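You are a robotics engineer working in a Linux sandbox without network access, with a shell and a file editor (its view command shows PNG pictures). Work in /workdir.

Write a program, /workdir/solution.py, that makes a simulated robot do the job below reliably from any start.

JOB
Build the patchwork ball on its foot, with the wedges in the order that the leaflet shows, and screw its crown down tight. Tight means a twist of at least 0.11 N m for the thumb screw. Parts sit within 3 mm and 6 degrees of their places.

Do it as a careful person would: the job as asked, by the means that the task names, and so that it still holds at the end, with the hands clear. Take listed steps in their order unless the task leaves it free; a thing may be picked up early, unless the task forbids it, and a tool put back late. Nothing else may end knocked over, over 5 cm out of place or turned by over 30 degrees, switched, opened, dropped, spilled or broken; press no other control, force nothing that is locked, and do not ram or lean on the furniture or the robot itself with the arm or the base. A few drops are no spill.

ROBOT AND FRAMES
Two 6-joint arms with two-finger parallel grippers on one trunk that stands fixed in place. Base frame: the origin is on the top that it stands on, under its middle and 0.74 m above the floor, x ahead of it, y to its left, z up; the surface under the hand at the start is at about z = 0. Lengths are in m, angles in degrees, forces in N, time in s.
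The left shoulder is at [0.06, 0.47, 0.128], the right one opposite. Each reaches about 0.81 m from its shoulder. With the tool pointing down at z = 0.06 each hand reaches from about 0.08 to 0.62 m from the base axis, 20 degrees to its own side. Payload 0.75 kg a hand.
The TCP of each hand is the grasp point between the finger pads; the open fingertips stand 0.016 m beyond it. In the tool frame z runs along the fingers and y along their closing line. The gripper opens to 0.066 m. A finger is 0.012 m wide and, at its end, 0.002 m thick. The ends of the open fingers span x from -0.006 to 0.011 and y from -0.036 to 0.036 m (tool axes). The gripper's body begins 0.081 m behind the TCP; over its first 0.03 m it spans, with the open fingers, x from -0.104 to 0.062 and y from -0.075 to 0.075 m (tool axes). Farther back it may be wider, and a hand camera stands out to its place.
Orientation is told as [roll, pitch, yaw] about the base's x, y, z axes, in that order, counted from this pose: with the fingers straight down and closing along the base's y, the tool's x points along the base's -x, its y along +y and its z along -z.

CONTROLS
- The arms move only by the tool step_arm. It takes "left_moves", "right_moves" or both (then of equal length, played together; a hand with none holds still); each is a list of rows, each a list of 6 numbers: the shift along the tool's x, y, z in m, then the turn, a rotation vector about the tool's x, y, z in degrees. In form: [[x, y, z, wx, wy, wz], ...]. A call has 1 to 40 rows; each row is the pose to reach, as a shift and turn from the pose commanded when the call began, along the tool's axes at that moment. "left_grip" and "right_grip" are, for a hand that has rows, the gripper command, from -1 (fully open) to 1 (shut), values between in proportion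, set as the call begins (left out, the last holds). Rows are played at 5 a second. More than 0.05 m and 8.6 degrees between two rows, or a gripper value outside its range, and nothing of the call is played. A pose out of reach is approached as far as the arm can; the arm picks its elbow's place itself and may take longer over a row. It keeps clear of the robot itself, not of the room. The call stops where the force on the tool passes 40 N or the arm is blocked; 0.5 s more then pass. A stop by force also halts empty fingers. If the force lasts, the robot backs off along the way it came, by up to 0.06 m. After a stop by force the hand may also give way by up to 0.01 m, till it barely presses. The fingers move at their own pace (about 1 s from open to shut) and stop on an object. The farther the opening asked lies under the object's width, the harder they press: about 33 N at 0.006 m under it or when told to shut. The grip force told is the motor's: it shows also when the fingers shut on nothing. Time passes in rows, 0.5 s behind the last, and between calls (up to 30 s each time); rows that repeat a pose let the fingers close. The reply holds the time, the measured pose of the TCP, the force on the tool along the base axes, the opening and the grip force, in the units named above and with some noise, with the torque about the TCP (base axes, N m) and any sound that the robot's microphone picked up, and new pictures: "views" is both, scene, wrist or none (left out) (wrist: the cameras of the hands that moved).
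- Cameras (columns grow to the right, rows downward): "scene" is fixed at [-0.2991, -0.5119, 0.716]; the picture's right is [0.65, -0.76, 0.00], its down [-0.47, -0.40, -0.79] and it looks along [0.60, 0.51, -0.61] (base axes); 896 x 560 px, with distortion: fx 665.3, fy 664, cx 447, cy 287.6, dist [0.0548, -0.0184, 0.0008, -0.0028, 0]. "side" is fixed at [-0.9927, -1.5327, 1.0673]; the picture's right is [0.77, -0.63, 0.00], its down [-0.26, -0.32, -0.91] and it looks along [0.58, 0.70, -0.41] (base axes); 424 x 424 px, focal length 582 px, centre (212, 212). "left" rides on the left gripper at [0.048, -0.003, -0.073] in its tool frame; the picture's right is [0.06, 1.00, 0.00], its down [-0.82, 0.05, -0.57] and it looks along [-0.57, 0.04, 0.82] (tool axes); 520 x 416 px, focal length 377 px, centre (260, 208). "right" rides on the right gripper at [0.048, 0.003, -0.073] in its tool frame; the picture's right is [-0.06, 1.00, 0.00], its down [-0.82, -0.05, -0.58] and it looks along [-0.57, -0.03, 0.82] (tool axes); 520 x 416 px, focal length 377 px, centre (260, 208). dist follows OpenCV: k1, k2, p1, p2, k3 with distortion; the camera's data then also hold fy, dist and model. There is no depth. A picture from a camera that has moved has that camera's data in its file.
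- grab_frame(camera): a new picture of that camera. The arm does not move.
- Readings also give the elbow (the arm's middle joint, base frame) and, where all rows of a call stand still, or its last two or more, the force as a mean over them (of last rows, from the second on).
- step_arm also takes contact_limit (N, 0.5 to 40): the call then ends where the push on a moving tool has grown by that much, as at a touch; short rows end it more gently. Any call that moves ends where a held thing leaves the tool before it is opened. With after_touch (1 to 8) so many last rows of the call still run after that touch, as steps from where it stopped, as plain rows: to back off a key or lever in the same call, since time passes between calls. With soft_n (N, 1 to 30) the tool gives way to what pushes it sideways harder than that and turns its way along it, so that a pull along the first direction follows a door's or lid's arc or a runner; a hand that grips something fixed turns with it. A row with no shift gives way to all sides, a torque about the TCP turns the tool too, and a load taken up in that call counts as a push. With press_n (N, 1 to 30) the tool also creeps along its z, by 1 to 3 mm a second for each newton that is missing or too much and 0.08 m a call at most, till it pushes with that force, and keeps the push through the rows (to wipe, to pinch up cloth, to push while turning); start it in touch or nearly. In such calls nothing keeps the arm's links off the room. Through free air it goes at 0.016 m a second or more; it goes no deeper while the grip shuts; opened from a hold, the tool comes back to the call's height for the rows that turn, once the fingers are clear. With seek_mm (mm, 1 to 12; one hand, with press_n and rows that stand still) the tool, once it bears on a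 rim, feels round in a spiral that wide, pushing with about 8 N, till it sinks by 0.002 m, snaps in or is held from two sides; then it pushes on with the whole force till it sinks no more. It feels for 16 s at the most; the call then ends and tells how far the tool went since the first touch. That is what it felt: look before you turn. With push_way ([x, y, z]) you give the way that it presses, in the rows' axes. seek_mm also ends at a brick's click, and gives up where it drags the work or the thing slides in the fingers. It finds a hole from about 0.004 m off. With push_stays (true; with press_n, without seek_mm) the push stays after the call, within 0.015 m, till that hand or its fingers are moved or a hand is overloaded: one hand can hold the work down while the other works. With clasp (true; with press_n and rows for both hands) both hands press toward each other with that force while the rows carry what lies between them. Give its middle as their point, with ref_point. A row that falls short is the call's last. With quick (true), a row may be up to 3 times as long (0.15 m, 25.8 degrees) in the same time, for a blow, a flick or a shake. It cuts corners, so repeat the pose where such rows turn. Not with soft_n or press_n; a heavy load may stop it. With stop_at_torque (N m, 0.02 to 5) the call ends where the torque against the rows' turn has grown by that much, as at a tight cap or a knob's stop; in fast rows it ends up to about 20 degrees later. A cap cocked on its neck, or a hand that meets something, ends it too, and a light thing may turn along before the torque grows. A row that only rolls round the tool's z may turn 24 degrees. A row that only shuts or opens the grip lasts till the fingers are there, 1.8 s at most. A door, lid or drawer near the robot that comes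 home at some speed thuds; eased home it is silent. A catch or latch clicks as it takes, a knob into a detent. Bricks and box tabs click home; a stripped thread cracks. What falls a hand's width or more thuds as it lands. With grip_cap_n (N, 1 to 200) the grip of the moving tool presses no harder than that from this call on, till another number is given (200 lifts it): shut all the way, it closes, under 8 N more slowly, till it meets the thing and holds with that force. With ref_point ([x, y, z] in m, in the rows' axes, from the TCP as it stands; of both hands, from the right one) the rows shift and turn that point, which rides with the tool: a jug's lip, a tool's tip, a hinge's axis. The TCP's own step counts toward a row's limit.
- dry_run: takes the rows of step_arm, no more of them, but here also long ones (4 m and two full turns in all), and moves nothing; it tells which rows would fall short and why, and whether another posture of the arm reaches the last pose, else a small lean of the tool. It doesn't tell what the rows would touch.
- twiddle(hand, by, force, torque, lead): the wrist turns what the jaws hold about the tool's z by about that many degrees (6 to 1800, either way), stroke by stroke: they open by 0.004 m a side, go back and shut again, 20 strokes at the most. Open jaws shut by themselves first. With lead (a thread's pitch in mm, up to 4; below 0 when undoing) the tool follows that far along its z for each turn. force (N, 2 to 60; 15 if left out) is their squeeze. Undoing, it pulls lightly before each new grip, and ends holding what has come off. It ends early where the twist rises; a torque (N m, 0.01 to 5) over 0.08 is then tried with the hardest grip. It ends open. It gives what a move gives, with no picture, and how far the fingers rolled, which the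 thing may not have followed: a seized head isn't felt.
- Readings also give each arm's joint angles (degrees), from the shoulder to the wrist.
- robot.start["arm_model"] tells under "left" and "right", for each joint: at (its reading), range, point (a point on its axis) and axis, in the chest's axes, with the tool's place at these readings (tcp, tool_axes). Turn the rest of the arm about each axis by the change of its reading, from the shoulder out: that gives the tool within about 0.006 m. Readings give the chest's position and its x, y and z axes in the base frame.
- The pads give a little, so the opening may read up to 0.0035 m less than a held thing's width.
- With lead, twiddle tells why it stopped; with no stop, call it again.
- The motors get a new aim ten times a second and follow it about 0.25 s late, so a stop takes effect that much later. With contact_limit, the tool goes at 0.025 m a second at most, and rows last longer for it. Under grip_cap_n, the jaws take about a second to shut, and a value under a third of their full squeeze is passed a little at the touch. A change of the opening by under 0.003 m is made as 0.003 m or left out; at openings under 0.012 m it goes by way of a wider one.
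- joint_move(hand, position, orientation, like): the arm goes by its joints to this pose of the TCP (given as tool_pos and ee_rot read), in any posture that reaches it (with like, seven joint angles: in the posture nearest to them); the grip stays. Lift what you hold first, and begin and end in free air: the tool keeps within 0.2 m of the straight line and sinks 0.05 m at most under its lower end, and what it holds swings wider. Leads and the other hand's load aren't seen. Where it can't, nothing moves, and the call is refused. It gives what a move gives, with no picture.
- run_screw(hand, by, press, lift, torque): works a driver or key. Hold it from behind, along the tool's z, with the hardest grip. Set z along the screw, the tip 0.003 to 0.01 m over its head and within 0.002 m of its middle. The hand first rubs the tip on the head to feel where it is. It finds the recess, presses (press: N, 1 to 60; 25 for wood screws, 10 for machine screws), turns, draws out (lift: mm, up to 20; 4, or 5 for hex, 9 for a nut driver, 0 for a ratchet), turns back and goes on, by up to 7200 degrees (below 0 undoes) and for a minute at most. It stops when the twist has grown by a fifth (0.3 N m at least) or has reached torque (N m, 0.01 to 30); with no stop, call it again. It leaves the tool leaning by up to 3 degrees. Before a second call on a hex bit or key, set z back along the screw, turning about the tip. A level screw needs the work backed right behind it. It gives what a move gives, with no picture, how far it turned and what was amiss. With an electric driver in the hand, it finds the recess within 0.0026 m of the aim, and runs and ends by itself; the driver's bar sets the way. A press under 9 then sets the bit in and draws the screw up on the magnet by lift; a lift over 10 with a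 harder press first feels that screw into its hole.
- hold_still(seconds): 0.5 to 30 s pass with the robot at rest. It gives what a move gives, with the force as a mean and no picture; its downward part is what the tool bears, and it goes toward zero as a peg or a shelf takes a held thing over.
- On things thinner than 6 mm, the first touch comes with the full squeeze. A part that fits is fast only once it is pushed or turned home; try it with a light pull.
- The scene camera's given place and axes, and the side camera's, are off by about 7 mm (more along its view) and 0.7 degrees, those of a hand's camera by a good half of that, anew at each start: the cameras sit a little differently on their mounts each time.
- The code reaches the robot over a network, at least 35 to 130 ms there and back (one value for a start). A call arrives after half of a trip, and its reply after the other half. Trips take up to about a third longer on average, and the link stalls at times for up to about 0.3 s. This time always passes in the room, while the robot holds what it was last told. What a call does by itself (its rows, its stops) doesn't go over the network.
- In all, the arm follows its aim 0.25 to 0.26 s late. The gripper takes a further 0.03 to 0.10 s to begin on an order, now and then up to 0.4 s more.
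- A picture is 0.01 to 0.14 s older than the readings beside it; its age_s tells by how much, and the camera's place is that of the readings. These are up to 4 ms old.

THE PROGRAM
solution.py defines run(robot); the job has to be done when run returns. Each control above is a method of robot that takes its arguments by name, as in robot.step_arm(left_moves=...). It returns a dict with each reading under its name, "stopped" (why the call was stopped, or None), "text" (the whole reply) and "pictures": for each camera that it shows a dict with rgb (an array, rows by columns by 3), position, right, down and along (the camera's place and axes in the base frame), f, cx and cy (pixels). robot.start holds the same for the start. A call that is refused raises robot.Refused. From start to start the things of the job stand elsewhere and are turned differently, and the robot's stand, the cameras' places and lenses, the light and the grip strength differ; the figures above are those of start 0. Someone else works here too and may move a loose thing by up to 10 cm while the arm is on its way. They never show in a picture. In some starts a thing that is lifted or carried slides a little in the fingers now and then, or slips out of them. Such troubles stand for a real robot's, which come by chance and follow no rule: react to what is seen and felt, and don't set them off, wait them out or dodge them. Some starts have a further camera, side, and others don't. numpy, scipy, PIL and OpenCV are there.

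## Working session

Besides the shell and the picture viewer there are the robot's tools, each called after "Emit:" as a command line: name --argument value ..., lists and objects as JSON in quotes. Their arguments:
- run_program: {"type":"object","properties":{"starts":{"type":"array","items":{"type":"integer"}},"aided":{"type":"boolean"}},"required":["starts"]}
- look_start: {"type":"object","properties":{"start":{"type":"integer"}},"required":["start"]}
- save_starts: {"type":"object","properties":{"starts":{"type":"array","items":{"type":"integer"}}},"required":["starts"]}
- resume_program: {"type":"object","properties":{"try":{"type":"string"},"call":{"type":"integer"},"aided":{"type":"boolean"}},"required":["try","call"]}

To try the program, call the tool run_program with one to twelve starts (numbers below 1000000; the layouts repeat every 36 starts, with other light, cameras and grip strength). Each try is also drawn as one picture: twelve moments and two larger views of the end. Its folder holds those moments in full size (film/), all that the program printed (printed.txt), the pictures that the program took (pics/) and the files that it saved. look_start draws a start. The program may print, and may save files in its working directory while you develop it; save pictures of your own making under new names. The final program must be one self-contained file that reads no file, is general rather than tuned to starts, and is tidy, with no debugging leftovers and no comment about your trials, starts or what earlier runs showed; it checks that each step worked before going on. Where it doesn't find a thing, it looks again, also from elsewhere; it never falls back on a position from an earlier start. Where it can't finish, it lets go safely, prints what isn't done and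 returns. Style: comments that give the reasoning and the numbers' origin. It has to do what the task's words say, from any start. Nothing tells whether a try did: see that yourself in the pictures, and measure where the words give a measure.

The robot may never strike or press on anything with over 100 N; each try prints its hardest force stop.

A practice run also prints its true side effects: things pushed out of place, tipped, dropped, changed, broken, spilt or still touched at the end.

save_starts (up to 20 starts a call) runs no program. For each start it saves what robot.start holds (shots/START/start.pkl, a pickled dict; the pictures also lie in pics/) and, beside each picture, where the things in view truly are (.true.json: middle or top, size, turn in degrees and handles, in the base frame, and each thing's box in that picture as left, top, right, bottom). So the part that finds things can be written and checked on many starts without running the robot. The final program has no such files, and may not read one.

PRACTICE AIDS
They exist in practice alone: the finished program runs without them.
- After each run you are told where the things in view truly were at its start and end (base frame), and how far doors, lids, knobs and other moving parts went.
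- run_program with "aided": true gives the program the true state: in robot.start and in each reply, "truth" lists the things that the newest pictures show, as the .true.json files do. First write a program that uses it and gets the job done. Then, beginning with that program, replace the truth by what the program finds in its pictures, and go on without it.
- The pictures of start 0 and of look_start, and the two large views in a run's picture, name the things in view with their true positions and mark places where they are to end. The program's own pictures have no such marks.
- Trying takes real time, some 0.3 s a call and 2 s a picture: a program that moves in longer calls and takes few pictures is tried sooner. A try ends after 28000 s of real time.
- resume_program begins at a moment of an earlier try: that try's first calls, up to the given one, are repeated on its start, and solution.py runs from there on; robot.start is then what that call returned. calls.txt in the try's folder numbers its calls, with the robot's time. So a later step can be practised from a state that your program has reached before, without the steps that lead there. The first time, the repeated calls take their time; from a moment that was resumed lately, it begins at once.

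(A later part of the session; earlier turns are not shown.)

```bash
cd /workdir && cat dev/survey.py dev/tools.py dev/e10.py dev/plan.py dev/fake.py build.py tmp/f.sh
```

```text
from move import *  # dev
import contextlib
import copy

TABLE_PLAN = Plan(np.array([0.3, 0]), (0.45, 0.6), 4 * MM)
CROWN_PLACE, SCREW_PLACE = shift(0, -0.030, 0.036), shift(0, 0.033, 0.1215)  # on the block
SIGN = {"left": 1, "right": -1}


def ball_of(point, radius):
    return point + np.r_[np.eye(3), -np.eye(3), [[0, 0, 0]]] * radius


class Surveyor(Rig):
    """Finds the things on the table and keeps track of them."""

    def __init__(self, robot):
        super().__init__(robot)
        self.foot, self.lost, self.spotted = None, [], {}

    def park(self, arm):
        self.travel(arm, ik(arm.side, shift(0.2, 0.32 * SIGN[arm.side], max(0.26, self.floor + 0.055)) @ DOWN))

    def sweep(self, arm):
        """Pictures of this arm's half of the table, from high above."""
        views = []
        for x, y in ((0.48, 0.1), (0.28, 0.05), (0.08, 0.1), (0.1, 0.3), (0.3, 0.38), (0.48, 0.38), (0.3, 0.2)):
            point = np.array([x, y * SIGN[arm.side], 0])
            q, cameras = self.viewpoints(arm, point, (0.38, 0.48), (62, 90))
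            costs = 0.5 * effort(q, arm.q) + 4 * np.linalg.norm(cameras[:, :2, 3] - point[:2], axis=1)
            self.travel(arm, self.best_view(arm, q, cameras, costs, point[None], None if self.things else []), OPEN)
            views += self.pictures(arm)
        return views

    def circle(self, arm, foot, views, count, distance, rise):
        """Adds pictures of the foot from postures as unlike the earlier ones as can be."""
        for _ in range(count):
            q, cameras = self.viewpoints(arm, foot.middle(), distance, rise)
            seen = np.array([view.readings[arm.side] for view in views if view.side == arm.side])
            novelty = np.linalg.norm((q[:, None] - seen) * (1, 1, 1, 1.5, 1.5, 0.6), axis=-1).min(1)
            points = apply(foot.T, np.array(rings((55, 17), (26, 45), sides=8)) * MM)
            self.travel(arm, self.best_view(arm, q, cameras, 0.6 * effort(q, arm.q) - 4 * novelty, points), OPEN)
            views += self.pictures(arm)

    def first_sightings(self, views):
        """Sightings of the foot by arms not yet calibrated, all referred to the one that lies most among the others."""
        for view in views:
            if view not in self.spotted:
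                foot = spot_foot(view)
                self.spotted[view] = foot and Sighting(view, foot)
        sightings = [s for s in self.spotted.values() if s and s.good]
        if not sightings:
            return None, []
        places = np.array([s.thing.T[:2, 3] for s in sightings])
        foot = sightings[np.minimum(np.linalg.norm(places[:, None] - places, axis=-1), 0.08).sum(1).argmin()].thing
        sightings = [copy.copy(s) for s in sightings]
        for s in sightings:
            eighths = np.round(to_vec(inv(s.thing.T) @ foot.T)[5] / (45 * DEG))
            s.seen, s.thing = s.seen @ turn(EZ, eighths * 45 * DEG), foot
        return foot, sightings

    def recalibrate(self, views, sightings=None):
        """Calibrates both arms on the foot and the racks; the other things go along with the nearest of those."""
        marks = [thing for thing in self.things if thing.kind in ("foot", "rack")]
        if sightings is None:
            sightings = [Sighting(view, thing, self.things, spread(4, 1)) for thing in marks
                         for view in nearest_views(views, thing.middle(), len(views))]
        sightings = [s for s in sightings if s.good]
        misses = calibrate([arm.eye for arm in self.arms.values()], sightings)
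        self.note("calibrated", len(misses), np.percentile(misses, (50, 90, 100)))  # dev
        for view in views:
            view.place()
        return {side: sum(miss < 4 for s, miss in zip(sightings, misses) if s.view.side == side) for side in SIDES}

    def survey(self):
        """Calibrates the arms and finds all things. Till then the hands stay above the tallest, the leaflet."""
        for arm in self.arms.values():
            self.anchor(arm, shift(*arm.tool[:3, 3] + (-0.03, 0.03 * SIGN[arm.side], 0.085)) @ DOWN)
        self.floor, views = 0.275, []
        self.park(self.right)
        for _ in range(3):
            for arm in self.arms.values():
                views += self.sweep(arm)
                foot, sightings = self.first_sightings(views)
                if foot:
                    self.circle(arm, foot, views, 4, (0.3, 0.45), (45, 90))
                self.park(arm)
            self.foot, sightings = self.first_sightings(views)
            self.things = [self.foot]
            if all(sum(s.view.side == side for s in sightings) >= 4 for side in SIDES):
                self.recalibrate(views, sightings)
                if min(self.recalibrate(views).values()) >= 4:
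                    break
            self.things = []
        else:
            raise Setback("the foot isn't to be found")
        self.things += find_leaflet(TABLE_PLAN, views)
        self.things += find_slabs(TABLE_PLAN, views, "rack", 2, self.things)
        self.recalibrate(views)
        self.find_block(views)
        # Closer, lower pictures tie the calibration to postures like those of the work. The hands still have to
        # clear a wedge that stands in a rack (103 mm), and the screw (138 mm) if its block hasn't been found.
        self.floor = 0.09 if self.of_kind("block") else 0.125
        for arm in (self.right, self.left):
            self.circle(arm, self.foot, views, 4, (0.2, 0.32), (35, 85))
            self.park(arm)
        self.recalibrate(views)
        self.floor = 0.045
        self.things = self.of_kind("foot", "rack", "leaflet")
        self.find_block(views)
        self.things += find_parts(TABLE_PLAN, views, 2 * list(CLOTHS), self.things, self.random)
        self.note("found", *[f"\n   {t.kind} {t.middle().round(3)}" for t in self.things])  # dev

    def of_kind(self, *kinds):
        return [thing for thing in self.things if thing.kind in kinds]

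    def find_block(self, views):
        for block in find_slabs(TABLE_PLAN, views, "block", 1, self.things):
            near = nearest_views(views, block.middle() + 0.05 * EZ, 5)
            crown = Thing("crown", block.T @ CROWN_PLACE)
            ends = np.array([block.T, block.T @ turn(EZ, np.pi)])
            block.T = ends[Matcher(crown, near, []).score(ends @ CROWN_PLACE).argmax()]
            self.things += [block, Thing("crown", block.T @ CROWN_PLACE), Thing("screw", block.T @ SCREW_PLACE)]

    def lose(self, thing):
        self.note("LOST", thing.kind)  # dev
        thing.T, thing.holder = thing.pose(self.tools), None
        self.things.remove(thing)
        self.lost.append(thing)

    def look_round(self, point, views):
        """Adds two pictures by each hand of the table round a point, from directions that the views lack."""
        points = point + np.array(rings((50, 20), (110, 20), sides=8)) * MM
        for arm in sorted(self.arms.values(), key=lambda arm: -np.linalg.norm(point - SHOULDER[arm.side])):
            self.park(self.arms[OTHER[arm.side]])
            for _ in range(2):
                q, cameras = self.viewpoints(arm, point, (0.27, 0.38), (45, 88))
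                costs = 0.3 * effort(q, arm.q) + strain(q)
                for view in views:
                    costs += 10 * np.maximum(0.5 - np.linalg.norm(unit(cameras[:, :3, 3] - point) - unit(view.T[:3, 3] - point), axis=1), 0)
                with contextlib.suppress(Setback):
                    self.travel(arm, self.best_view(arm, q, cameras, costs, points), OPEN)
                    views += self.pictures(arm)

    @contextlib.contextmanager
    def wary(self):
        """Keeps the hands high while something stands at a place not known."""
        floor, self.floor = self.floor, 0.1 if self.foot in self.things else 0.16
        try:
            yield
        finally:
            self.floor = floor

    def find(self, kind, plan, views):
        record(self, kind, plan, views)  # dev
        if kind == "foot":
            found = find_foot(self.foot, plan, views, self.things, self.random)
        else:
            found = find_parts(plan, views, [kind], self.things, self.random)
        self.note("search", kind, len(views), *[(t.middle().round(3), np.round(getattr(t, "info", 0), 2)) for t in found])  # dev
        self.things += found
        return found

    def search(self):
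        """Looks for what is lost round where it was last. The foot has to be found; a part can wait till it is due."""
        while self.lost:
            kind, point, views = self.lost[0].kind, self.lost[0].middle() * (1, 1, 0), []
            for _ in range(2):
                with self.wary():
                    self.look_round(point, views)
                if self.find(kind, Plan(point, 0.2, 4 * MM), views):
                    break
            if self.foot not in self.things and kind == "foot":
                self.search_table(kind)
            self.lost.pop(0)

    def search_table(self, kind):
        views = []
        for _ in range(2):
            with self.wary():
                for arm in self.arms.values():
                    self.park(self.arms[OTHER[arm.side]])
                    views += self.sweep(arm)
            if self.find(kind, TABLE_PLAN, views):
                return self.of_kind(kind)
        raise Setback(f"the {kind} isn't to be found")

    def track(self, thing, views, doubt, trusted=None, along={}, slack=spread(1, 0.2), either_end=False):
        """Refines a thing's pose in new views, and that of others along with it. Returns the share of its
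        outline that the views bear out, or 0 if it isn't there."""
        record(self, thing, views, doubt, trusted, along, slack, either_end)  # dev
        before, best = {t: t.T for t in (thing, *along)}, (0, None)
        matcher = Matcher(thing, views, self.things, 0.5 * MM)
        # The edges alone will do if the thing is about where it was; else its paints lead the way there first.
        for reach, turned in [(0, False), (1, False), (2, False)] + [(1, True)] * (either_end and thing.kind in CLOTHS):
            if best[0] > 0.55 and not turned:
                continue
            thing.T = (best[1] or before)[thing] @ END_FOR_END if turned else thing.T
            for size in (1, 0.7, 0.5, 0.35, 0.25) if reach else ():
                cloud = jiggled(thing.T, thing.pivot, doubt * size * reach, 150, self.random)
                thing.T = cloud[matcher.score(cloud).argmax()]
            fit = Fit({thing: doubt, **along}, views, self.things, (11, 8, 6, 4, 3, 2, 2), slack)
            fill, share = matcher.fill(thing.T), fit.share[thing] - 0.02 * turned
            if trusted:
                fit.trust(trusted)
            # The foot and its wedges hide much of each other, which the paints' score doesn't allow for.
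            if (fill > 0.55 or thing is self.foot and share > 0.38) and share > max(best[0], 0.3) and fit.count[thing] > 15:
                best = share, {t: t.T for t in before}
            self.note("track" + " TURNED" * turned + " WON" * bool(turned and best[0] == share), thing.kind, thing.holder, f"fill {fill:.2f} share", *[f"{fit.share[t]:.2f}" for t in before], f"n {fit.count[thing]:.0f}",  # dev
                      *[(to_vec(shift(*-t.pivot) @ inv(T) @ t.T @ shift(*t.pivot)) / spread(1, 1)).round(1) for t, T in before.items()])  # dev
            if best[0] in (0, share): sketch(self, fit, views)  # dev
            for t, T in before.items():
                t.T = T
        for t, T in (best[1] or before).items():
            t.T = T
        return best[0]
import pickle,os,traceback
def sketch(rig,fit,views):
    os.makedirs('dbg',exist_ok=True); ims=[]
    for v in views:
        T0=v.T; v.T=fit.cameras[v][0]; im=v.rgb[...,::-1].copy()
        for o in fit.outlines:
            if o.view is v:
                uv=o.found+o.misses()[0][:,None]*o.normal if False else v.project(apply(o.drawn,o.points))
                for u,m,w in zip(uv,o.missed,o.weight): cv2.circle(im,tuple(int(x*8+4) for x in np.clip(u,-999,999)),8,(0,255,0) if abs(m)<1.2 and w>.3 else (255,0,255),-1,cv2.LINE_AA,3)
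        v.T=T0
        for s,Tb in v.robot:
            for e in s.edges(apply(inv(Tb),v.T[:3,3]))[0]:
                uv=v.project(apply(Tb,e[0]+(e[1]-e[0])*np.linspace(0,1,12)[:,None])); uv=uv[uv[:,0]>-5e3]
                if len(uv)>1: cv2.line(im,*[tuple(int(x) for x in np.clip(u,-3e4,3e4)) for u in uv[[0,-1]]],(255,255,0),1,cv2.LINE_AA)
        ims.append(im)
    cv2.imwrite(f'dbg/{rig.calls:04d}.jpg',np.hstack(ims))
class Pk(pickle.Pickler):
    def persistent_id(s,o):
        if isinstance(o,type) and globals().get(o.__name__) is o and o.__module__==Rig.__module__: return o.__name__
        if isinstance(o,np.ndarray) and o.dtype==np.uint8 and o.shape[:2]==(416,520): return cv2.imencode('.png',o)[1].tobytes()
        if isinstance(o,(Solid,Hole)) and id(o) in KNOWN: return KNOWN[id(o)]
class Up(pickle.Unpickler):
    def persistent_load(s,n): return globals()[n] if isinstance(n,str) else SHAPES[n[0]][n[1]] if isinstance(n,tuple) else cv2.imdecode(np.frombuffer(n,np.uint8),-1)
KNOWN={id(p):(k,i) for k,v in SHAPES.items() for i,p in enumerate(v)}
def state(rig):
    for t in rig.things: t.__dict__.pop('results',0); t.__dict__.pop('near',0)
    return {k:v for k,v in rig.__dict__.items() if k not in('robot','spotted','reply')}
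def record(rig,*args):
    if rig.robot is None: return
    os.makedirs('dbg',exist_ok=True)
    with open(f'dbg/{rig.calls:04d}.pkl','wb') as f: Pk(f).dump((state(rig),args))
def replay(cls,path):
    d,args=Up(open(path,'rb')).load(); rig=cls.__new__(cls); rig.__dict__.update(d); rig.robot=None
    return rig,args
def save(rig,name):
    with open(f'ck_{rig.calls}_{name}.pkl','wb') as f: Pk(f).dump(state(rig))
    rig.note('CHECKPOINT',name)
def restore(cls,robot,path):
    rig=cls.__new__(cls); rig.__dict__.update(Up(open(path,'rb')).load()); rig.robot=robot
    return rig
def scene(rig,name='scene'):
    os.makedirs('dbg',exist_ok=True); p=rig.robot.grab_frame(camera='scene')['pictures']['scene']; rig.calls+=1
    cv2.imwrite(f'dbg/{rig.calls:04d}_{name}.jpg',p['rgb'][...,::-1])
LIMIT=3
def run(robot):
    rig=Builder(robot)
    try:
        rig.survey(); save(rig,'surveyed')
        rig.persist(rig.bring_near)
        seats=rig.seats()
        for seat in seats:
            rig.persist(rig.advance,seat)
        rig.persist(rig.tighten,seats[-1])
        for arm in rig.arms.values(): rig.park(arm)
        print('done')
    except Exception:
        rig.note(traceback.format_exc()); print(traceback.format_exc()[-150:])
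    scene(rig)
"""Planning-only test on a kinematic robot, things from the truth files."""
import sys; sys.path.insert(0,'/workdir'); sys.path.insert(0,'/workdir/dev')
import os,time,types,layouts,numpy as np
import solution as S
from solution import *
from fake import Fake
for n in('save','scene','record'): setattr(S,n,lambda *a:None)
S.spot_foot=lambda v:None
def world(s):
    W=[]; rnd=np.random.default_rng(s)
    for t in layouts.things(s):
        n=t['name']; c=np.array(t['centre']); Z=turn(EZ,t['yaw']*DEG); flat=shift(c[0],c[1])@Z
        if 'rack' in n: W.append(Thing('rack',flat))
        elif 'foot' in n: W.append(Thing('foot',flat))
        elif 'leaf' in n: W.append(Thing('leaflet',flat))
        elif 'block' in n: W.append(Thing('block',flat))
        elif 'crown' in n: W.append(Thing('crown',shift(z=.036)@flat))
        elif 'thumb' in n: W.append(Thing('screw',shift(z=.1215)@flat))
        else:
            roll=rnd.choice([-112.5,112.5]) if c[2]<.016 else 0
            T=Z@turn(EY,t['tilt']*DEG)@turn(EZ,roll*DEG); w=Thing(n.split()[0],shift(*c)@T@shift(-.0345,0,-.0365)); W.append(w)
    return W
class F(Fake):
    def step_arm(s,**k):
        for h in SIDES:
            if h+'_grip' in k:
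                g=(1-k[h+'_grip'])*.033; s.gap[h]=g if g>0 or not s.width else s.width-.002
        return super().step_arm(**k)
    def joint_move(s,hand,position,orientation,like): s.T[hand]=pose(Rotation.from_euler('xyz',orientation,degrees=True).as_matrix()@DOWN[:3,:3],position); return s.reply()
    def twiddle(s,**k): return dict(s.reply(),stopped='tight',text='the twist rose')
S.lead_needed=lambda q,w:np.zeros(6)
class B(Builder):
    def note(s,*w): s.log.append(' '.join(map(str,w)))
    def pictures(s,*arms): return [types.SimpleNamespace(T=a.eye.camera(a.reading)) for a in arms]
    def track(s,*a,**k): return True
    def reach_for(s,arm,target,grip): s.robot.width=grip.width; super().reach_for(arm,target,grip); s.robot.width=0
    def search_table(s,kind): raise Setback('none known')
def test(n):
    f=F(n); f.width=0; W=world(n); rig=B(f); rig.log=[]; rig.things=W; rig.foot=rig.of_kind('foot')[0]; rig.floor=.045; t=time.time(); out=''
    os.chdir('tmp')
    for a in rig.arms.values(): rig.anchor(a,shift(.2,.32*SIGN[a.side],.26)@DOWN)
    steps=[(rig.bring_near,)]+[(rig.advance,s) for s in rig.seats()]+[(rig.tighten,rig.seats()[-1])]
    for st in steps:
        k=len(rig.log)
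        try: rig.persist(*st)
        except Setback as e:
            out+=f' FAIL({e})'
            if rig.held(): rig.things.remove(rig.held())
            if 'none' not in str(e): continue
        out+=' '+''.join({'picked':'p','passed':'h','put':'d','pusher':'U','SETBACK':'!'}.get(l.split()[0],'') for l in rig.log[k:]).replace('!!!!','')
    os.chdir('..'); os.system('rm -f tmp/leads.txt')
    print(n,out,{l for l in rig.log if l.startswith('SETB') and 'none' not in l} or '','sim %.0f cpu %.0f'%(f.t,time.time()-t),flush=True)
    return rig
if __name__=='__main__':
    for n in sys.argv[1:]: test(int(n))
import sys; sys.path.insert(0,'.')
import pickle,numpy as np,time
import solution as S
class Fake:
    """kinematic stand-in, for catching errors before a real try"""
    class Refused(Exception): pass
    def __init__(s,n):
        s.start=pickle.load(open(f'shots/{n}/start.pkl','rb')); s.start['truth']=[]; s.t=0
        s.T={h:S.pose(S.DOWN[:3,:3],s.start[h+'_tool_pos']) for h in S.SIDES}; s.gap={h:.066 for h in S.SIDES}
    def reply(s):
        r=dict(stopped=None,time_s=s.t)
        for h,T in s.T.items():
            q=S.ik(h,T)/S.DEG*S.MIRROR[h]
            r.update({h+'_ee_rot':S.Rotation.from_matrix(T[:3,:3]@S.DOWN[:3,:3]).as_euler('xyz',degrees=True),h+'_tool_pos':T[:3,3],h+'_joint angles':np.insert(q,2,0),h+'_finger_gap':s.gap[h],h+'_finger_force':0,h+'_ft_force':[0,0,0]})
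        return r
    def step_arm(s,**k):
        for h in S.SIDES:
            if h+'_moves' in k:
                Ts=[s.T[h]]+[s.T[h]@S.from_vec(np.array(r)*[1,1,1,S.DEG,S.DEG,S.DEG]) for r in k[h+'_moves']]
                d=np.array([S.apart(a,b) for a,b in zip(Ts,Ts[1:])]).max(0); assert d[0]<.05 and d[1]<8.6*S.DEG and len(Ts)<42,d
                s.T[h]=Ts[-1]; s.t+=.2*len(Ts)+.4
        return s.reply()
    def joint_move(s,**k): return s.reply()
    def hold_still(s,seconds): return s.reply()
    def grab_frame(s,camera): return dict(pictures=s.start['pictures'])
if __name__=='__main__':
    import os; f=Fake(int(sys.argv[1])); os.chdir('tmp'); S.run(f); print('sim time',f.t)
"""python build.py [--final] module...  Concatenates dev modules. '# dev' lines are kept for practice, dropped with --final."""
import sys,re
args=sys.argv[1:]; final='--final' in args; args=[a for a in args if a!='--final']
out=[];imports=[]
for f in args:
    keep=[]
    for l in open(f'dev/{f}.py'):
        dev=l.rstrip().endswith('# dev')
        if dev and (final or re.match(r'from \w+ import \*',l)): continue
        if re.match(r'(import|from) ',l): imports.append(l); continue
        keep.append(l)
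    out.append(''.join(keep).strip('\n')+'\n')
head=open('dev/head.py').read() if final else ''
open('solution.py','w').write(head+''.join(sorted(set(imports),key=lambda l:(l.startswith('from'),l)))+'\n'+'\n\n'.join(out))
f () 
{ 
    awk -v a=$2 -v b=$3 '{n=substr($1,2)+0; if($1 ~ /^\[/ && n>=a && n<=b) print}' runs/$1/log.txt | grep -v CHECK | cut -c1-${4:-210}
}
```

```bash
cd /workdir && cat dev/see.py
```

```text
from shapes import *  # dev

# Paints as log(red / green) and log(blue / green), less those of the green table top, which takes out the cameras'
# colour casts. Each paint has a few samples, from its lit to its shaded look; a pixel gets that of the nearest.
PAINT_SAMPLES = {TABLE: [(0, 0), (0.04, 0.06), (0.08, -0.12), (0, -0.3)],
                 WHITE: [(0.2, 0.17), (0.27, 0.19), (0.12, 0.26)],
                 CREAM: [(0.265, 0.06), (0.28, -0.02)],
                 WOOD: [(0.42, 0), (0.39, -0.12), (0.48, -0.12), (0.47, -0.27), (0.57, -0.33), (0.7, -0.52)],
                 YELLOW: [(0.29, -0.4), (0.4, -0.62), (0.52, -0.85), (0.48, -1.4)],
                 RED: [(1.0, 0.1), (1.3, 0), (1.8, 0.3)],
                 BLUE: [(0.05, 0.55), (-0.2, 0.85)]}


def paint_chart():
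    paints, samples = zip(*[(paint, s) for paint, group in PAINT_SAMPLES.items() for s in group])
    grid = np.mgrid[-200:200, -200:200].astype(np.float32) / 100
    return np.uint8(paints)[np.argmin([np.hypot(grid[0] - u, grid[1] - v) for u, v in samples], 0)]


PAINT_CHART = paint_chart()


def log_colours(rgb):
    red, green, blue = cv2.split(np.log(cv2.GaussianBlur(rgb.astype(np.float32), (0, 0), 0.8) + 6))
    return np.dstack([red - green, blue - green, green])


def table_colour(pictures):
    colours = np.concatenate([log_colours(rgb)[::4, ::4].reshape(-1, 3) for rgb in pictures])
    return np.median(colours[(colours[:, 0] < -0.1) & (colours[:, 1] < -0.08) & (colours[:, 2] > np.log(60))], 0)


def paints_of(rgb, table):
    colours = log_colours(rgb) - table
    i = np.clip(colours[..., :2] * 100 + 200.5, 0, 399).astype(int)
    paints = PAINT_CHART[i[..., 0], i[..., 1]]
    paints[(colours[..., 2] < -0.55) & (paints & (WHITE | CREAM) > 0)] = BLACK
    # Overexposed, wood looks cream and cream looks white.
    burnt = rgb[..., 0] > 240
    paints[burnt & (paints == CREAM)] = CREAM | WOOD
    paints[burnt & (paints == WHITE)] = WHITE | CREAM
    return paints


class Eye:
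    """A hand camera, and what its pictures have taught about the arm that carries it.

    The arm's readings are off by constant joint offsets (up to 2.5 degrees) and the camera sits a little off its
    given place. With these twelve numbers fitted, the camera's pose is right to about half a millimetre."""

    SPREAD = np.r_[np.full(6, 1.5 * DEG), np.array([3, 3, 6]) * MM, np.full(3, 0.45 * DEG)]

    def __init__(self, side, given, table):
        self.side, self.given, self.table = side, given, table
        self.errors = np.zeros(12)

    def joints(self, reading):
        return reading + self.errors[:6]

    def mount(self):
        return self.given @ from_vec(self.errors[6:])

    def camera(self, reading):
        return fk(self.side, self.joints(reading)) @ self.mount()


class View:
    """A picture of a hand camera, with both arms' joint readings and openings at that moment."""

    def __init__(self, picture, side, eyes, readings, gaps):
        self.side, self.eye, self.eyes, self.readings, self.gaps = side, eyes[side], eyes, readings, gaps
        self.rgb = cv2.GaussianBlur(picture["rgb"], (0, 0), 0.6)
        self.paints = paints_of(picture["rgb"], self.eye.table)
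        self.f, self.centre = picture["f"], np.array([picture["cx"], picture["cy"]]) - 0.5
        self.size = np.array(self.paints.shape[::-1])
        self.place()

    def place(self):
        """Sets the camera and the arms where the calibration, as it now stands, has them."""
        self.T = self.eye.camera(self.readings[self.side])
        self.tools, self.robot = {}, []
        for side, reading in self.readings.items():
            q = self.eyes[side].joints(reading)
            self.tools[side] = fk(side, q)
            own = side == self.side
            self.robot += finger_bodies(self.tools[side], self.gaps[side]) if own else arm_bodies(side, q, self.gaps[side])

    def project(self, points):
        """Pixels of points in the base frame; those behind the camera land far outside."""
        p = (points - self.T[:3, 3]) @ self.T[:3, :3]
        return np.where(p[..., 2:] > 0.02, self.f * p[..., :2] / np.maximum(p[..., 2:], 0.02) + self.centre, -1e4)

    def ray(self, uv):
        return unit((uv - self.centre) / self.f @ self.T[:3, :2].T + self.T[:3, 2])

    def inside(self, uv, border=2):
        return ((uv > border) & (uv < self.size - 1 - border)).all(-1)

    def sample(self, image, uv, mode=cv2.INTER_NEAREST):
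        return cv2.remap(image, np.ascontiguousarray(uv, np.float32), None, mode)

    def hidden(self, points, bodies, margin):
        return hidden(self.T[:3, 3], points, bodies, margin)

    def shadow(self, bodies, grow=2):
        """The pixels that bodies take up, and grow more round them."""
        mask = np.zeros(self.paints.shape, np.uint8)
        for solid, T in bodies:
            a, b = apply(inv(self.T) @ T, solid.ends).swapaxes(0, 1)
            cut = (a[:, 2] - 0.01) * (b[:, 2] - 0.01) < 0
            p = np.r_[a, b, a[cut] + (b - a)[cut] * ((0.01 - a[cut, 2]) / (b - a)[cut, 2])[:, None]]
            p = p[p[:, 2] > 0.0099]
            if len(p):
                cv2.fillConvexPoly(mask, cv2.convexHull(np.int32(self.f * p[:, :2] / p[:, 2:] + self.centre + 0.5)), 1)
        return cv2.dilate(mask, np.ones((2 * grow + 1,) * 2)) > 0

    def screened(self, bodies, margin, point, radius):
        """The pixels, within a radius round a point, in which bodies stand before that point."""
        columns, rows = self.size // 4
        rays = self.ray(np.mgrid[:rows, :columns][::-1].transpose(1, 2, 0) * 4 + 1.5)
        ends = self.T[:3, 3] + rays * np.linalg.norm(point - self.T[:3, 3])
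        mask = np.linalg.norm(ends - point, axis=-1) < radius
        mask[mask] = self.hidden(ends[mask], bodies, margin)
        return cv2.resize(np.uint8(mask), self.size) > 0


def hidden(eye, points, bodies, margin):
    """Which points the bodies hide from eye. What merely touches a point doesn't hide it."""
    result = np.zeros(len(points), bool)
    rays = points - eye
    lengths = np.linalg.norm(rays, axis=1)
    rays = rays / lengths[:, None]
    ends = points - rays * (3 * margin + MM)
    for solid, T in bodies:
        middle = T[:3, :3] @ solid.middle + T[:3, 3] - eye
        along = rays @ middle
        nearest = np.minimum(np.maximum(along, 0), lengths)
        near = ~result & (middle @ middle + nearest * (nearest - 2 * along) < (solid.radius + margin) ** 2)
        if near.any():
            result[near] = solid.hides((eye - T[:3, 3]) @ T[:3, :3], (ends[near] - T[:3, 3]) @ T[:3, :3], margin)
    return result


class Outline:
    """Points along the edges that a view should show of a thing, and where the picture has those edges."""

    def __init__(self, view, thing, others, spacing):
        self.view, self.thing = view, thing
        T = thing.pose(view.tools)
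        eye = apply(inv(T), view.T[:3, 3])
        edges = [part.edges(eye) for part in thing.parts]
        owner = np.repeat(np.arange(len(edges)), [len(e[0]) for e in edges])
        ends, inward, inner, outer = map(np.concatenate, zip(*edges))
        lengths = np.linalg.norm(np.diff(unit(ends - eye), axis=1)[:, 0], axis=1) * view.f
        total = np.cumsum(lengths)
        at = np.arange(spacing / 2, total[-1], spacing)
        i = np.searchsorted(total, at)
        points = ends[i, 1] + (ends[i, 0] - ends[i, 1]) * ((total[i] - at) / lengths[i])[:, None]
        world = apply(T, points)
        shown = view.inside(view.project(world), 4)
        bodies = [body for other in others if other is not thing for body in other.bodies(view.tools)]
        for group, margin in ((view.robot, 1.5 * MM), (bodies, 0.8 * MM)):
            shown[shown] = ~view.hidden(world[shown], group, margin)
        for k, part in enumerate(thing.parts):
            if part in thing.solids:
                rest = shown & (owner[i] != k)
                shown[rest] = ~part.hides(eye, points[rest], -0.1 * MM)
        i = i[shown]
        self.points, self.along = points[shown], unit(ends[i, 1] - ends[i, 0])
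        self.inward, self.inner, self.outer = inward[i], inner[i], outer[i]

    def search(self, span):
        """Looks across each edge, span pixels either way, for a sharp step with the right paints on its sides."""
        view, T = self.view, self.thing.pose(self.view.tools)
        uv, ahead, within = view.project(apply(T, self.points + 1e-4 * np.stack([0 * self.along, self.along, self.inward])))
        normal = unit((ahead - uv)[:, ::-1] * (1, -1))
        self.normal = normal * np.where(((within - uv) * normal).sum(1) > 0, -1, 1)[:, None]
        steps = np.arange(-span - 4, span + 4.1, 0.5)
        lines = uv[:, None] + steps[:, None] * self.normal[:, None]
        colours = view.sample(view.rgb, lines, cv2.INTER_LINEAR).astype(np.float32) ** 2  # about linear in light
        change = colours[:, 9:-5] - colours[:, 5:-9]
        slope = np.linalg.norm(change, axis=2) / np.maximum(2 * np.sqrt(colours[:, 7:-7].mean((1, 2)))[:, None], 100)
        paints, n = view.sample(view.paints, lines), len(steps) - 16
        inner = np.mean([paints[:, k:k + n] & self.inner[:, None] > 0 for k in (1, 3, 5)], 0)
        outer = np.mean([paints[:, k:k + n] & self.outer[:, None] > 0 for k in (11, 13, 15)], 0)
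        hole = self.inner == 0
        inner[hole] = change[hole, 1:-1, 0] > 0
        before, peak, after = slope[:, :-2], slope[:, 1:-1], slope[:, 2:]
        score = (peak >= before) & (peak > after) & view.inside(lines[:, 8:-8], 3)
        score = score * peak ** 2 / (peak ** 2 + 15 ** 2) * (0.1 + 0.9 * inner) * (0.15 + 0.85 * outer)
        best = np.arange(len(uv)), (score * np.exp(-0.7 * (steps[8:-8] / span) ** 2) * (0.6 + 0.4 * peak / (peak + 50))).argmax(1)
        bend = np.minimum(before[best] - 2 * peak[best] + after[best], -1e-3)
        offset = steps[8:-8][best[1]] + np.clip(0.25 * (before[best] - after[best]) / bend, -0.3, 0.3)
        self.found, self.weight = uv + offset[:, None] * self.normal, score[best]

    def misses(self):
        """Distances in pixels to the edges found, and how they change with the thing's pose and the camera's."""
        M = inv(self.view.T) @ self.thing.pose(self.view.tools)
        p = apply(M, self.points)
        xy = p[:, :2] / p[:, 2:]
        miss = ((self.view.f * xy + self.view.centre - self.found) * self.normal).sum(1)
        pull = np.c_[self.normal, -(self.normal * xy).sum(1)] * self.view.f / p[:, 2:]
        own = pull @ M[:3, :3]
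        return miss, np.c_[own, np.cross(self.points - self.thing.pivot, own)], -np.c_[pull, np.cross(p, pull)]


def spread(length, angle):
    return np.r_[np.broadcast_to(length, 3) * MM, np.broadcast_to(angle, 3) * DEG]


class Fit:
    """Pulls things onto their edges in the views, from coarse to fine (spans, in pixels).

    free maps each thing to how far it may be off at the outset (in its own axes); slack says the same of the
    cameras. Afterwards: share, the part of each thing's outline that the pictures bear out; count, the number of
    such points; doubt, each thing's covariance; cameras, where each view puts its camera, with the weight of that."""

    def __init__(self, free, views, others=(), spans=(8, 5, 3, 2, 2), slack=spread(0.5, 0.12), spacing=4):
        things, starts = list(free), [view.T for view in views]
        others = list({*others, *things})
        prior = np.diag(np.concatenate([*free.values(), *[slack] * len(views)]) ** -2.0)
        moved = np.zeros(len(prior))
        slots = {item: np.arange(6) + 6 * k for k, item in enumerate(things + list(views))}
        H, outlines = prior, []
        for level, span in enumerate(spans):
            if level % 2 == 0:
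                outlines = [Outline(view, thing, others, spacing) for view in views for thing in things]
                outlines = [outline for outline in outlines if len(outline.points) > 3]
            for outline in outlines:
                outline.search(span)
            for width in (0.5 * span, 0.33 * span, 0.25 * span):
                H, g = prior.copy(), prior @ moved
                for outline in outlines:
                    miss, by_thing, by_camera = outline.misses()
                    J, i = np.c_[by_thing, by_camera], np.r_[slots[outline.thing], slots[outline.view]]
                    weight = outline.weight / (1 + (miss / width) ** 2) ** 2 / (2.5 * width) ** 2
                    H[np.ix_(i, i)] += J.T * weight @ J
                    g[i] += J.T @ (weight * miss)
                step = -np.linalg.solve(H, g)
                moved += step
                for thing in things:
                    thing.T = thing.T @ shift(*thing.pivot) @ from_vec(step[slots[thing]]) @ shift(*-thing.pivot)
                for view in views:
                    view.T = view.T @ from_vec(step[slots[view]])
        covariance = np.linalg.inv(H)
        self.outlines, self.share, self.count = outlines, {}, {}
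        for thing in things:
            good = [o.weight * (abs(o.misses()[0]) < 1.2) for o in outlines if o.thing is thing]
            good = np.concatenate(good + [np.zeros(1)])
            self.share[thing], self.count[thing] = good.mean(), good.sum()
        for o in outlines: o.drawn, o.missed = o.thing.pose(o.view.tools), o.misses()[0]  # dev
        self.doubt = {thing: covariance[np.ix_(slots[thing], slots[thing])] for thing in things}
        self.cameras = {view: (view.T, (H - prior)[np.ix_(slots[view], slots[view])]) for view in views}
        for view, T in zip(views, starts):
            view.T = T

    def trust(self, view):
        """Moves the things with the view's camera back to where its arm reads it. That arm then finds them where
        it sees them, whatever is left of its errors."""
        for thing in self.share:
            back = view.T @ inv(self.cameras[view][0]) @ thing.pose(view.tools)
            thing.T = inv(view.tools[thing.holder]) @ back if thing.holder else back
```

```bash
cd /workdir && cat dev/find.py
```

```text
from see import *  # dev
from scipy.optimize import least_squares


class Plan:
    """A grid over a piece of the table, onto which pictures are laid as if seen from straight above."""

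    def __init__(self, middle, half, cell):
        nx, ny = (np.broadcast_to(half, 2) / cell).astype(int)
        self.xy, self.cell = np.mgrid[-nx:nx + 1, -ny:ny + 1].transpose(1, 2, 0) * cell + middle[:2], cell

    def lay(self, view, image, z, mode=cv2.INTER_NEAREST):
        return view.sample(image, view.project(np.dstack([self.xy, np.full(self.xy.shape[:2], z)])), mode)

    def under(self, things, margin):
        mask = np.zeros(self.xy.shape[:2], np.uint8)
        for solid, T in bodies_of([thing for thing in things if not thing.holder]):
            cells = (apply(T, solid.corners)[:, :2] - self.xy[0, 0]) / self.cell
            cv2.fillConvexPoly(mask, cv2.convexHull(np.int32(cells[:, ::-1] + 0.5)), 1)
        return cv2.distanceTransform(1 - mask, cv2.DIST_L2, 5) <= margin / self.cell

    def stencil(self, half):
        n = int(half / self.cell)
        return np.mgrid[-n:n + 1, -n:n + 1] * self.cell

    def peak(self, score):
        return self.xy[np.unravel_index(score.argmax(), score.shape)]


def correlate(image, kernel):
    return cv2.filter2D(image, -1, kernel.astype(np.float32), borderType=cv2.BORDER_CONSTANT)


def spot_foot(view):
    """Where a view shows the bare foot, or None. The eight dark slots make a wave round a ring of wood: its
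    strength marks the place and its phase gives the turn, even while the camera's pose is some degrees off."""
    ahead = view.ray(view.centre)
    if ahead[2] > -0.3:
        return None
    plan = Plan(view.T[:3, 3] + ahead * (HUB_TOP - view.T[2, 3]) / ahead[2], 0.36, 1.5 * MM)
    light = np.log(plan.lay(view, view.rgb[..., 0], HUB_TOP, cv2.INTER_LINEAR).astype(np.float32) + 20)
    dark = np.clip(cv2.morphologyEx(light, cv2.MORPH_BLACKHAT, np.ones((9, 9))), 0, 0.7)
    x, y = plan.stencil(0.04)
    r = np.hypot(x, y)
    ring = abs(r - 0.026) < 0.006
    kernel = ring * np.exp(8j * np.arctan2(y, x)) / ring.sum()
    wave = correlate(dark, kernel.real) + 1j * correlate(dark, kernel.imag)
    wood = correlate(np.float32(plan.lay(view, view.paints, HUB_TOP) & WOOD > 0), (r < 0.038) / (r < 0.038).sum())
    score = abs(wave) * (wood > 0.6)
    if score.max() < 0.05:
        return None
    return Thing("foot", shift(*plan.peak(score)) @ turn(EZ, np.angle(wave.flat[score.argmax()]) / 8))


class Sighting:
    """How a thing that stands on the table lies before a hand camera, measured in one view alone."""

    def __init__(self, view, thing, others=(), slack=spread(10, 3)):
        fit = Fit({thing: spread(0.001, 0.001)}, [view], others, (9, 7, 5, 3, 2, 2), slack)
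        camera, weight = fit.cameras[view]
        self.view, self.thing, self.seen = view, thing, inv(camera) @ thing.T
        self.good = fit.share[thing] > 0.3 and fit.count[thing] > 50
        # Twelve numbers describe an arm to about 0.3 mm and 0.1 degrees, so no sighting counts for more than that.
        doubt = np.linalg.inv(weight + np.diag(spread(30, 10) ** -2)) + np.diag(spread(0.3, 0.1) ** 2)
        self.whiten = np.linalg.cholesky(np.linalg.inv(doubt)).T

    def miss(self):
        D = self.seen @ inv(self.thing.T) @ self.view.eye.camera(self.view.readings[self.view.side])
        return self.whiten @ np.r_[D[:3, 3], (D[[2, 0, 1], [1, 2, 0]] - D[[1, 2, 0], [2, 0, 1]]) / 2]


def calibrate(eyes, sightings):
    """Finds the arms' errors, and the places of the things sighted, that make all sightings agree.
    Returns each sighting's remaining miss, in standard deviations."""
    things = list({sighting.thing: None for sighting in sightings})
    starts = [thing.T for thing in things]

    def misses(x):
        for eye, errors in zip(eyes, x[:12 * len(eyes)].reshape(-1, 12)):
            eye.errors = errors * Eye.SPREAD
        for thing, T, (dx, dy, angle) in zip(things, starts, x[12 * len(eyes):].reshape(-1, 3) * 0.1):
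            thing.T = shift(dx, dy) @ T @ turn(EZ, angle)
        each = np.array([sighting.miss() for sighting in sightings])
        return np.r_[(each / (1 + (each ** 2).sum(1, keepdims=True) / tolerance ** 2) ** 0.4).ravel(), x]

    x = np.r_[np.concatenate([eye.errors / Eye.SPREAD for eye in eyes]), np.zeros(3 * len(things))]
    for tolerance in (30, 4):
        x = least_squares(misses, x, xtol=1e-3, ftol=1e-3).x
    misses(x)
    return np.array([np.linalg.norm(sighting.miss()) for sighting in sightings])


def bodies_of(things, tools=None):
    return [body for thing in things for body in thing.bodies(tools)]


def explained(view, paint, others):
    """The pixels in which one of the other things accounts for that paint."""
    return view.shadow([(solid, T) for solid, T in bodies_of(others, view.tools) if (solid.dot_paints & paint).any()])


def laid(plan, views, z, others):
    """The paints that the views show at height z over each cell; none where something taller is in the way."""
    layers = []
    for view in views:
        tall = [(s, T) for s, T in bodies_of(others, view.tools) + FIXTURES if apply(T, s.corners)[:, 2].max() > z + 0.015]
        layers.append(plan.lay(view, view.paints * ~(view.shadow(view.robot, 6) | view.shadow(tall)), z))
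    return np.array(layers)


def votes(layers, paint):
    """From 1, where all views show the paint, to -1, where none does; 0 where none sees."""
    seen = (layers > 0).sum(0)
    return np.float32((2 * (layers & paint > 0).sum(0) - seen) / (seen + 0.3))


def rectangle(plan, values, half, angles, halo=lambda x, y: 1):
    """The best place for a rectangle that is to have high values in it, and low ones within halo(x, y) round it."""
    best = (-1, None)
    for angle in np.arange(*angles, 4) * DEG:
        x, y = np.tensordot(turn(EZ, -angle)[:2, :2], plan.stencil(np.hypot(*half) + 0.03), 1)
        beyond = np.maximum(abs(x) - half[0], abs(y) - half[1])
        inside, outside = beyond < 0, (beyond > 0) * (beyond < 0.015) * halo(x, y)
        score = correlate(values, 0.6 * inside / inside.sum() - 0.4 * outside / outside.sum())
        if score.max() > best[0]:
            best = score.max(), shift(*plan.peak(score)) @ turn(EZ, angle)
    return best


def nearest_views(views, point, count, others=()):
    """The views that show a point from nearest, taken from directions that differ."""
    ranked = []
    for view in views:
        around = point + np.r_[np.eye(3), -np.eye(3)] * 0.022
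        shown = view.inside(view.project(around)) & ~view.hidden(around, view.robot + bodies_of(others, view.tools), MM)
        if shown.sum() >= 3:
            ranked.append((view, shown.mean() ** 2 / np.linalg.norm(view.T[:3, 3] - point), unit(view.T[:3, 3] - point)))
    chosen = []
    while ranked and len(chosen) < count:
        novelty = [min([np.linalg.norm(way - old[2]) for old in chosen] + [0.5]) + 0.25 for _, _, way in ranked]
        chosen.append(ranked.pop(int(np.argmax([n * item[1] for n, item in zip(novelty, ranked)]))))
    return [view for view, _, _ in chosen]


def find_slabs(plan, views, kind, count, others):
    """Racks or the block: wooden rectangles. Of a rack's four quarter turns, its slots tell the right one."""
    top, found = SHAPES[kind][0].corners.max(0), []
    wood = votes(laid(plan, views, top[2], others), WOOD | (BLACK if kind == "block" else 0))
    for _ in range(count):
        wood[plan.under([*others, *found], 3 * MM)] = 0
        score, T = rectangle(plan, wood, top[:2], (0, 90 if kind == "rack" else 180))
        if score < 0.45:
            break
        tries = [Thing(kind, T @ turn(EZ, k * 90 * DEG)) for k in range(4 if kind == "rack" else 1)]
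        near = nearest_views(views, T[:3, 3] + top[2] * EZ, 5, others)
        found.append(max(tries, key=lambda thing: Fit({thing: FLAT}, near, others, slack=spread(2, 0.3)).count[thing]))
    return found


FLAT = spread((10, 10, 0.01), (0.01, 0.01, 5))


def find_leaflet(plan, views):
    """The leaflet's front edge: a strip that is white in all views, with bare table before it and at its ends."""
    layers = laid(plan, views, 0, [])
    white = np.where((layers == TABLE).any(0), -1, votes(layers, WHITE) > -0.5)
    score, T = rectangle(plan, np.float32(white), (0.21, 0.025), (-130, -50), lambda x, y: (y < 0.02) * (1 + 3 * (abs(x) > 0.21)))
    return [Thing("leaflet", T @ shift(y=0.0965 - 0.025))] if score > 0.4 else []


class Matcher:
    """Scores poses of a thing by the paints that the views show where it would be: 1 if all are right."""

    def __init__(self, thing, views, others, blur=0.0):
        self.thing, self.views, self.maps = thing, views, []
        others = [other for other in others if other is not thing]
        solids = [solid for solid in thing.solids if solid.paint != ANY]
        self.dots, self.areas, paints = (np.concatenate([getattr(s, name) for s in solids]) for name in ("dots", "dot_areas", "dot_paints"))
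        # A face that lies against another of the thing's solids never shows.
        bare = np.min([solid.distance(self.dots + 3 * MM * unit(self.areas)) for solid in solids], 0) > 0
        self.dots, self.areas = self.dots[bare], self.areas[bare]
        paints, self.layer = np.unique(paints[bare], return_inverse=True)
        for view in views:
            middle = thing.middle(view.tools)
            scale = view.f / np.linalg.norm(middle - view.T[:3, 3])
            clear = ~view.screened(view.robot + bodies_of(others, view.tools), 2 * MM, middle, thing.solids[0].radius + 0.04)
            robot = view.shadow(view.robot, 4)
            layers = []
            for paint in paints:
                own = np.uint8(view.paints & paint > 0)
                # Closing the patch takes in the cloth's print; wood counts for less, as there is so much other wood.
                size = 2 * int(3 * MM * scale) + 1
                patch = cv2.morphologyEx(own, cv2.MORPH_CLOSE, cv2.getStructuringElement(cv2.MORPH_ELLIPSE, (size, size)))
                value = np.where((patch > 0) & (view.paints != TABLE), 1.0, np.where(view.paints == TABLE, -1.2, -0.6))
                value[(view.paints == WHITE) & (value < 0)] = 0.3 if paint == CREAM else -0.3
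                value[(own > 0) & (explained(view, paint, others) | robot & (view.paints <= BLACK))] = 0
                value = cv2.GaussianBlur(np.float32(value * clear), (0, 0), 0.7 + blur * scale)
                layers.append(np.pad(value, 1))
            self.maps.append((np.vstack(layers), view.f / scale))

    def fill(self, T):
        """The score of one pose, as a part of the best that it could have with what the views show of it."""
        return self.score(T[None])[0] / (self.score(T[None], abs)[0] + 0.03)

    def score(self, poses, change=lambda values: values):
        total = 0.0
        for view, (values, distance) in zip(self.views, self.maps):
            M = np.float32(inv(view.T) @ (view.tools[self.thing.holder] if self.thing.holder else np.eye(4)) @ poses)
            p = np.float32(self.dots) @ M[:, :3, :3].swapaxes(1, 2) + M[:, None, :3, 3]
            middle = M[:, :3, 3] + M[:, :3, :3] @ self.thing.pivot
            toward = -(unit(middle)[:, None] @ M[:, :3, :3])[:, 0]
            shown = np.maximum(toward @ self.areas.T, 0) * distance ** 2 / (middle ** 2).sum(1, keepdims=True)
            uv = np.clip(view.f * p[..., :2] / np.maximum(p[..., 2:], 0.02) + view.centre + 1, 0, view.size + 1)
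            uv[..., 1] += self.layer * (view.size[1] + 2)
            total += (shown * change(view.sample(values, uv, cv2.INTER_LINEAR))).sum(1)
        # A convex body's shadow is a quarter of its surface, on average.
        return total / len(self.views) / (np.linalg.norm(self.areas, axis=1).sum() / 4)


def jiggled(T, pivot, size, n, random):
    """T, and n poses scattered round it."""
    steps = np.r_[np.zeros((1, 6)), random.normal(0, 1, (n, 6)) * size * random.uniform(0.2, 1.2, (n, 1))]
    D = np.tile(np.eye(4), (n + 1, 1, 1))
    D[:, :3, :3], D[:, :3, 3] = Rotation.from_rotvec(steps[:, 3:]).as_matrix(), steps[:, :3] + pivot
    return T @ D @ shift(*-pivot)


def lowest(thing, poses):
    corners = np.concatenate([solid.corners for solid in thing.solids])
    return (poses[..., 2, :3] @ corners.T).min(-1) + poses[..., 2, 3]


def wedge_attitudes():
    """A wedge mostly lies on its back or on a side; it may also lean on something, which gets a small handicap."""
    return [(turn(EZ, yaw * DEG) @ turn(EY, pitch * DEG) @ turn(EX, roll * DEG) @ turn(EY, 90 * DEG),
             0.03 * (pitch != 0 or abs(roll) not in (0, 112.5)))
            for roll in (0, -35, 35, -75, 75, -112.5, 112.5) for pitch in (0, -28, 28) for yaw in range(0, 360, 15)]


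def placed(thing, rotations, points):
    """Poses that have a thing's middle at points, or as much higher as keeps it out of the table."""
    poses = np.array(rotations)
    poses[:, :3, 3] = points - poses[:, :3, :3] @ thing.pivot
    poses[:, 2, 3] -= np.minimum(lowest(thing, poses), 0)
    return poses


def best_apart(poses, scores, count):
    """The best poses whose attitudes differ."""
    chosen = []
    for T in poses[np.argsort(-scores)[:200]]:
        if len(chosen) < count and all(apart(T, other)[1] > 50 * DEG for other in chosen):
            chosen.append(T)
    return chosen


END_FOR_END = shift(z=0.081) @ turn(EX, np.pi)  # a wedge looks much the same so turned
ANY_ATTITUDE = np.array([pose(R) for R in Rotation.random(1500, 0).as_matrix()])


def fit_part(kind, point, views, others, random):
    """The part that lies or stands within 25 mm of a point, if the views bear one out."""
    part = Thing(kind, shift(*point - SHAPES[kind][0].middle))
    coarse, fine = Matcher(part, views, others, 3 * MM), Matcher(part, views, others)

    def worth(poses):
        low = lowest(part, poses)
        return fine.score(poses) - 20 * np.maximum(-0.002 - low, 0) - 3 * np.clip(low - 0.007, 0, 0.02)

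    def refined(seeds, count):
        for size in (1, 0.8, 0.6, 0.45, 0.3, 0.2):
            clouds = [jiggled(seed, part.pivot, spread(4, 9) * size, 80, random) for seed in seeds]
            seeds = [cloud[worth(cloud).argmax()] for cloud in clouds]
        return [seeds[k] for k in np.argsort(-worth(np.array(seeds)))[:count]]

    def fitted(seeds):
        for part.T in seeds:
            fit = Fit({part: spread(4, 8)}, views, others, (4, 3, 2, 2), spread(1, 0.15))
            yield np.sqrt(max(worth(part.T[None])[0], 0) * fit.share[part]), part.T, fit

    places, results = point + box(*[np.linspace(-0.018, 0.018, 4)] * 2, [-point[2]]), []
    if kind in CLOTHS:
        attitudes, handicaps = map(np.array, zip(*wedge_attitudes()))
        poses = np.array([placed(part, attitudes, place) for place in places])
        scores = np.array([coarse.score(batch) for batch in poses]) - handicaps
        results += fitted(refined(best_apart(poses[scores.argmax(0), np.arange(len(attitudes))], scores.max(0), 8), 4))
        standing = [rack.T @ shift(*place * MM) @ turn(EZ, angle * DEG) @ shift(-TENON_TIP[0])
                    for rack in others if rack.kind == "rack" for place in RACK_SLOTS for angle in (-90, 90)]
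        results += fitted([T for T in standing if np.linalg.norm(apply(T, part.pivot)[:2] - point[:2]) < 0.035])
    if max([result[2].share[part] for result in results], default=0) < 0.5:
        # It may have fallen anyhow, onto anything: first where its middle is, then how it is turned.
        places = np.concatenate([places + z * EZ for z in np.arange(0.01, 0.08, 0.012)])
        middle = places[np.argmax([coarse.score(placed(part, ANY_ATTITUDE[:60], place)).mean() for place in places])]
        poses = np.concatenate([placed(part, ANY_ATTITUDE, middle + random.normal(0, 0.005, (1500, 3))) for _ in range(4)])
        seeds = refined(best_apart(poses, coarse.score(poses), 10), 4)
        results += fitted(seeds + refined([T @ END_FOR_END for T in seeds], 2 * (kind in CLOTHS)))
    _, part.T, fit = max(results, key=lambda result: result[0])
    part.results, part.score, part.near, part.info = results, _, views, (fine.fill(part.T), fit.share[part], fit.count[part])  # dev
    return part if fine.fill(part.T) > 0.5 and fit.share[part] > 0.28 and fit.count[part] > 20 else None


def find_parts(plan, views, kinds, others, random):
    """Parts of these kinds that are not among the other things; the boldest colours are taken first."""
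    low, high = (laid(plan, views, z, others) for z in (0.022, 0.065))
    # Only a patch of a part's size counts, and only on the table: other things stand about the room.
    green = cv2.morphologyEx(np.uint8((low == TABLE).any(0)), cv2.MORPH_OPEN, np.ones((7, 7)))
    table = cv2.fillConvexPoly(0 * green, cv2.convexHull(cv2.findNonZero(green)), 1) if green.any() else green
    found = []
    for kind in sorted(set(kinds), key=lambda kind: -SHAPES[kind][0].paint):
        blurred = [[cv2.GaussianBlur(votes(layers, SHAPES[kind][0].paint), (0, 0), size / plan.cell) for size in (0.009, 0.035)]
                   for layers in (low, high)]
        seen = np.max([np.minimum(patch + 0.3, patch - around - 0.3) for patch, around in blurred], 0)
        seen[cv2.erode(table, np.ones((9, 9))) == 0] = -1
        for _ in range(kinds.count(kind) + 4):
            known = [*others, *found]
            seen[plan.under([thing for thing in known if thing.kind in (kind, "leaflet", "crown", "screw")], 6 * MM)] = -1
            if seen.max() < 0 or sum(part.kind == kind for part in found) == kinds.count(kind):
                break
            point = np.r_[plan.peak(seen), 0.025]
            seen[np.linalg.norm(plan.xy - point[:2], axis=-1) < 0.025] = -1
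            near = nearest_views(views, point, 4, known)
            part = near and fit_part(kind, point, near, known, random)
            found += [part] if part else []
    return found


def find_foot(foot, plan, views, others, random):
    """The foot again, with whatever has been built on it by now: by its paints first, then by its edges."""
    near, start = nearest_views(views, foot.middle(), 4, others) or views, foot.T
    places = np.array([shift(*xy) for xy in plan.xy[::4, ::4].reshape(-1, 2)])
    matcher = Matcher(foot, near, others, 6 * MM)
    poses = np.concatenate([places @ pose(start[:3, :3]) @ turn(EZ, yaw * DEG) for yaw in range(0, 360, 30)])
    foot.T = poses[np.concatenate([matcher.score(batch) for batch in np.array_split(poses, 24)]).argmax()]
    matcher, results = Matcher(foot, near, others, MM), []
    for size in (1, 0.6, 0.3):
        cloud = jiggled(foot.T, foot.pivot, spread((8, 8, 0), (0, 0, 12)) * size, 200, random)
        foot.T = cloud[matcher.score(cloud).argmax()]
    for foot.T in [foot.T @ turn(EZ, yaw * DEG) for yaw in (0, -15, 15)]:
        fit = Fit({foot: FLAT}, near, others, slack=spread(2, 0.3))
        results.append((fit.share[foot], foot.T))
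    share, T = max(results, key=lambda result: result[0])
    foot.T = T if share > 0.35 else start
    return [foot] if share > 0.35 else []
```

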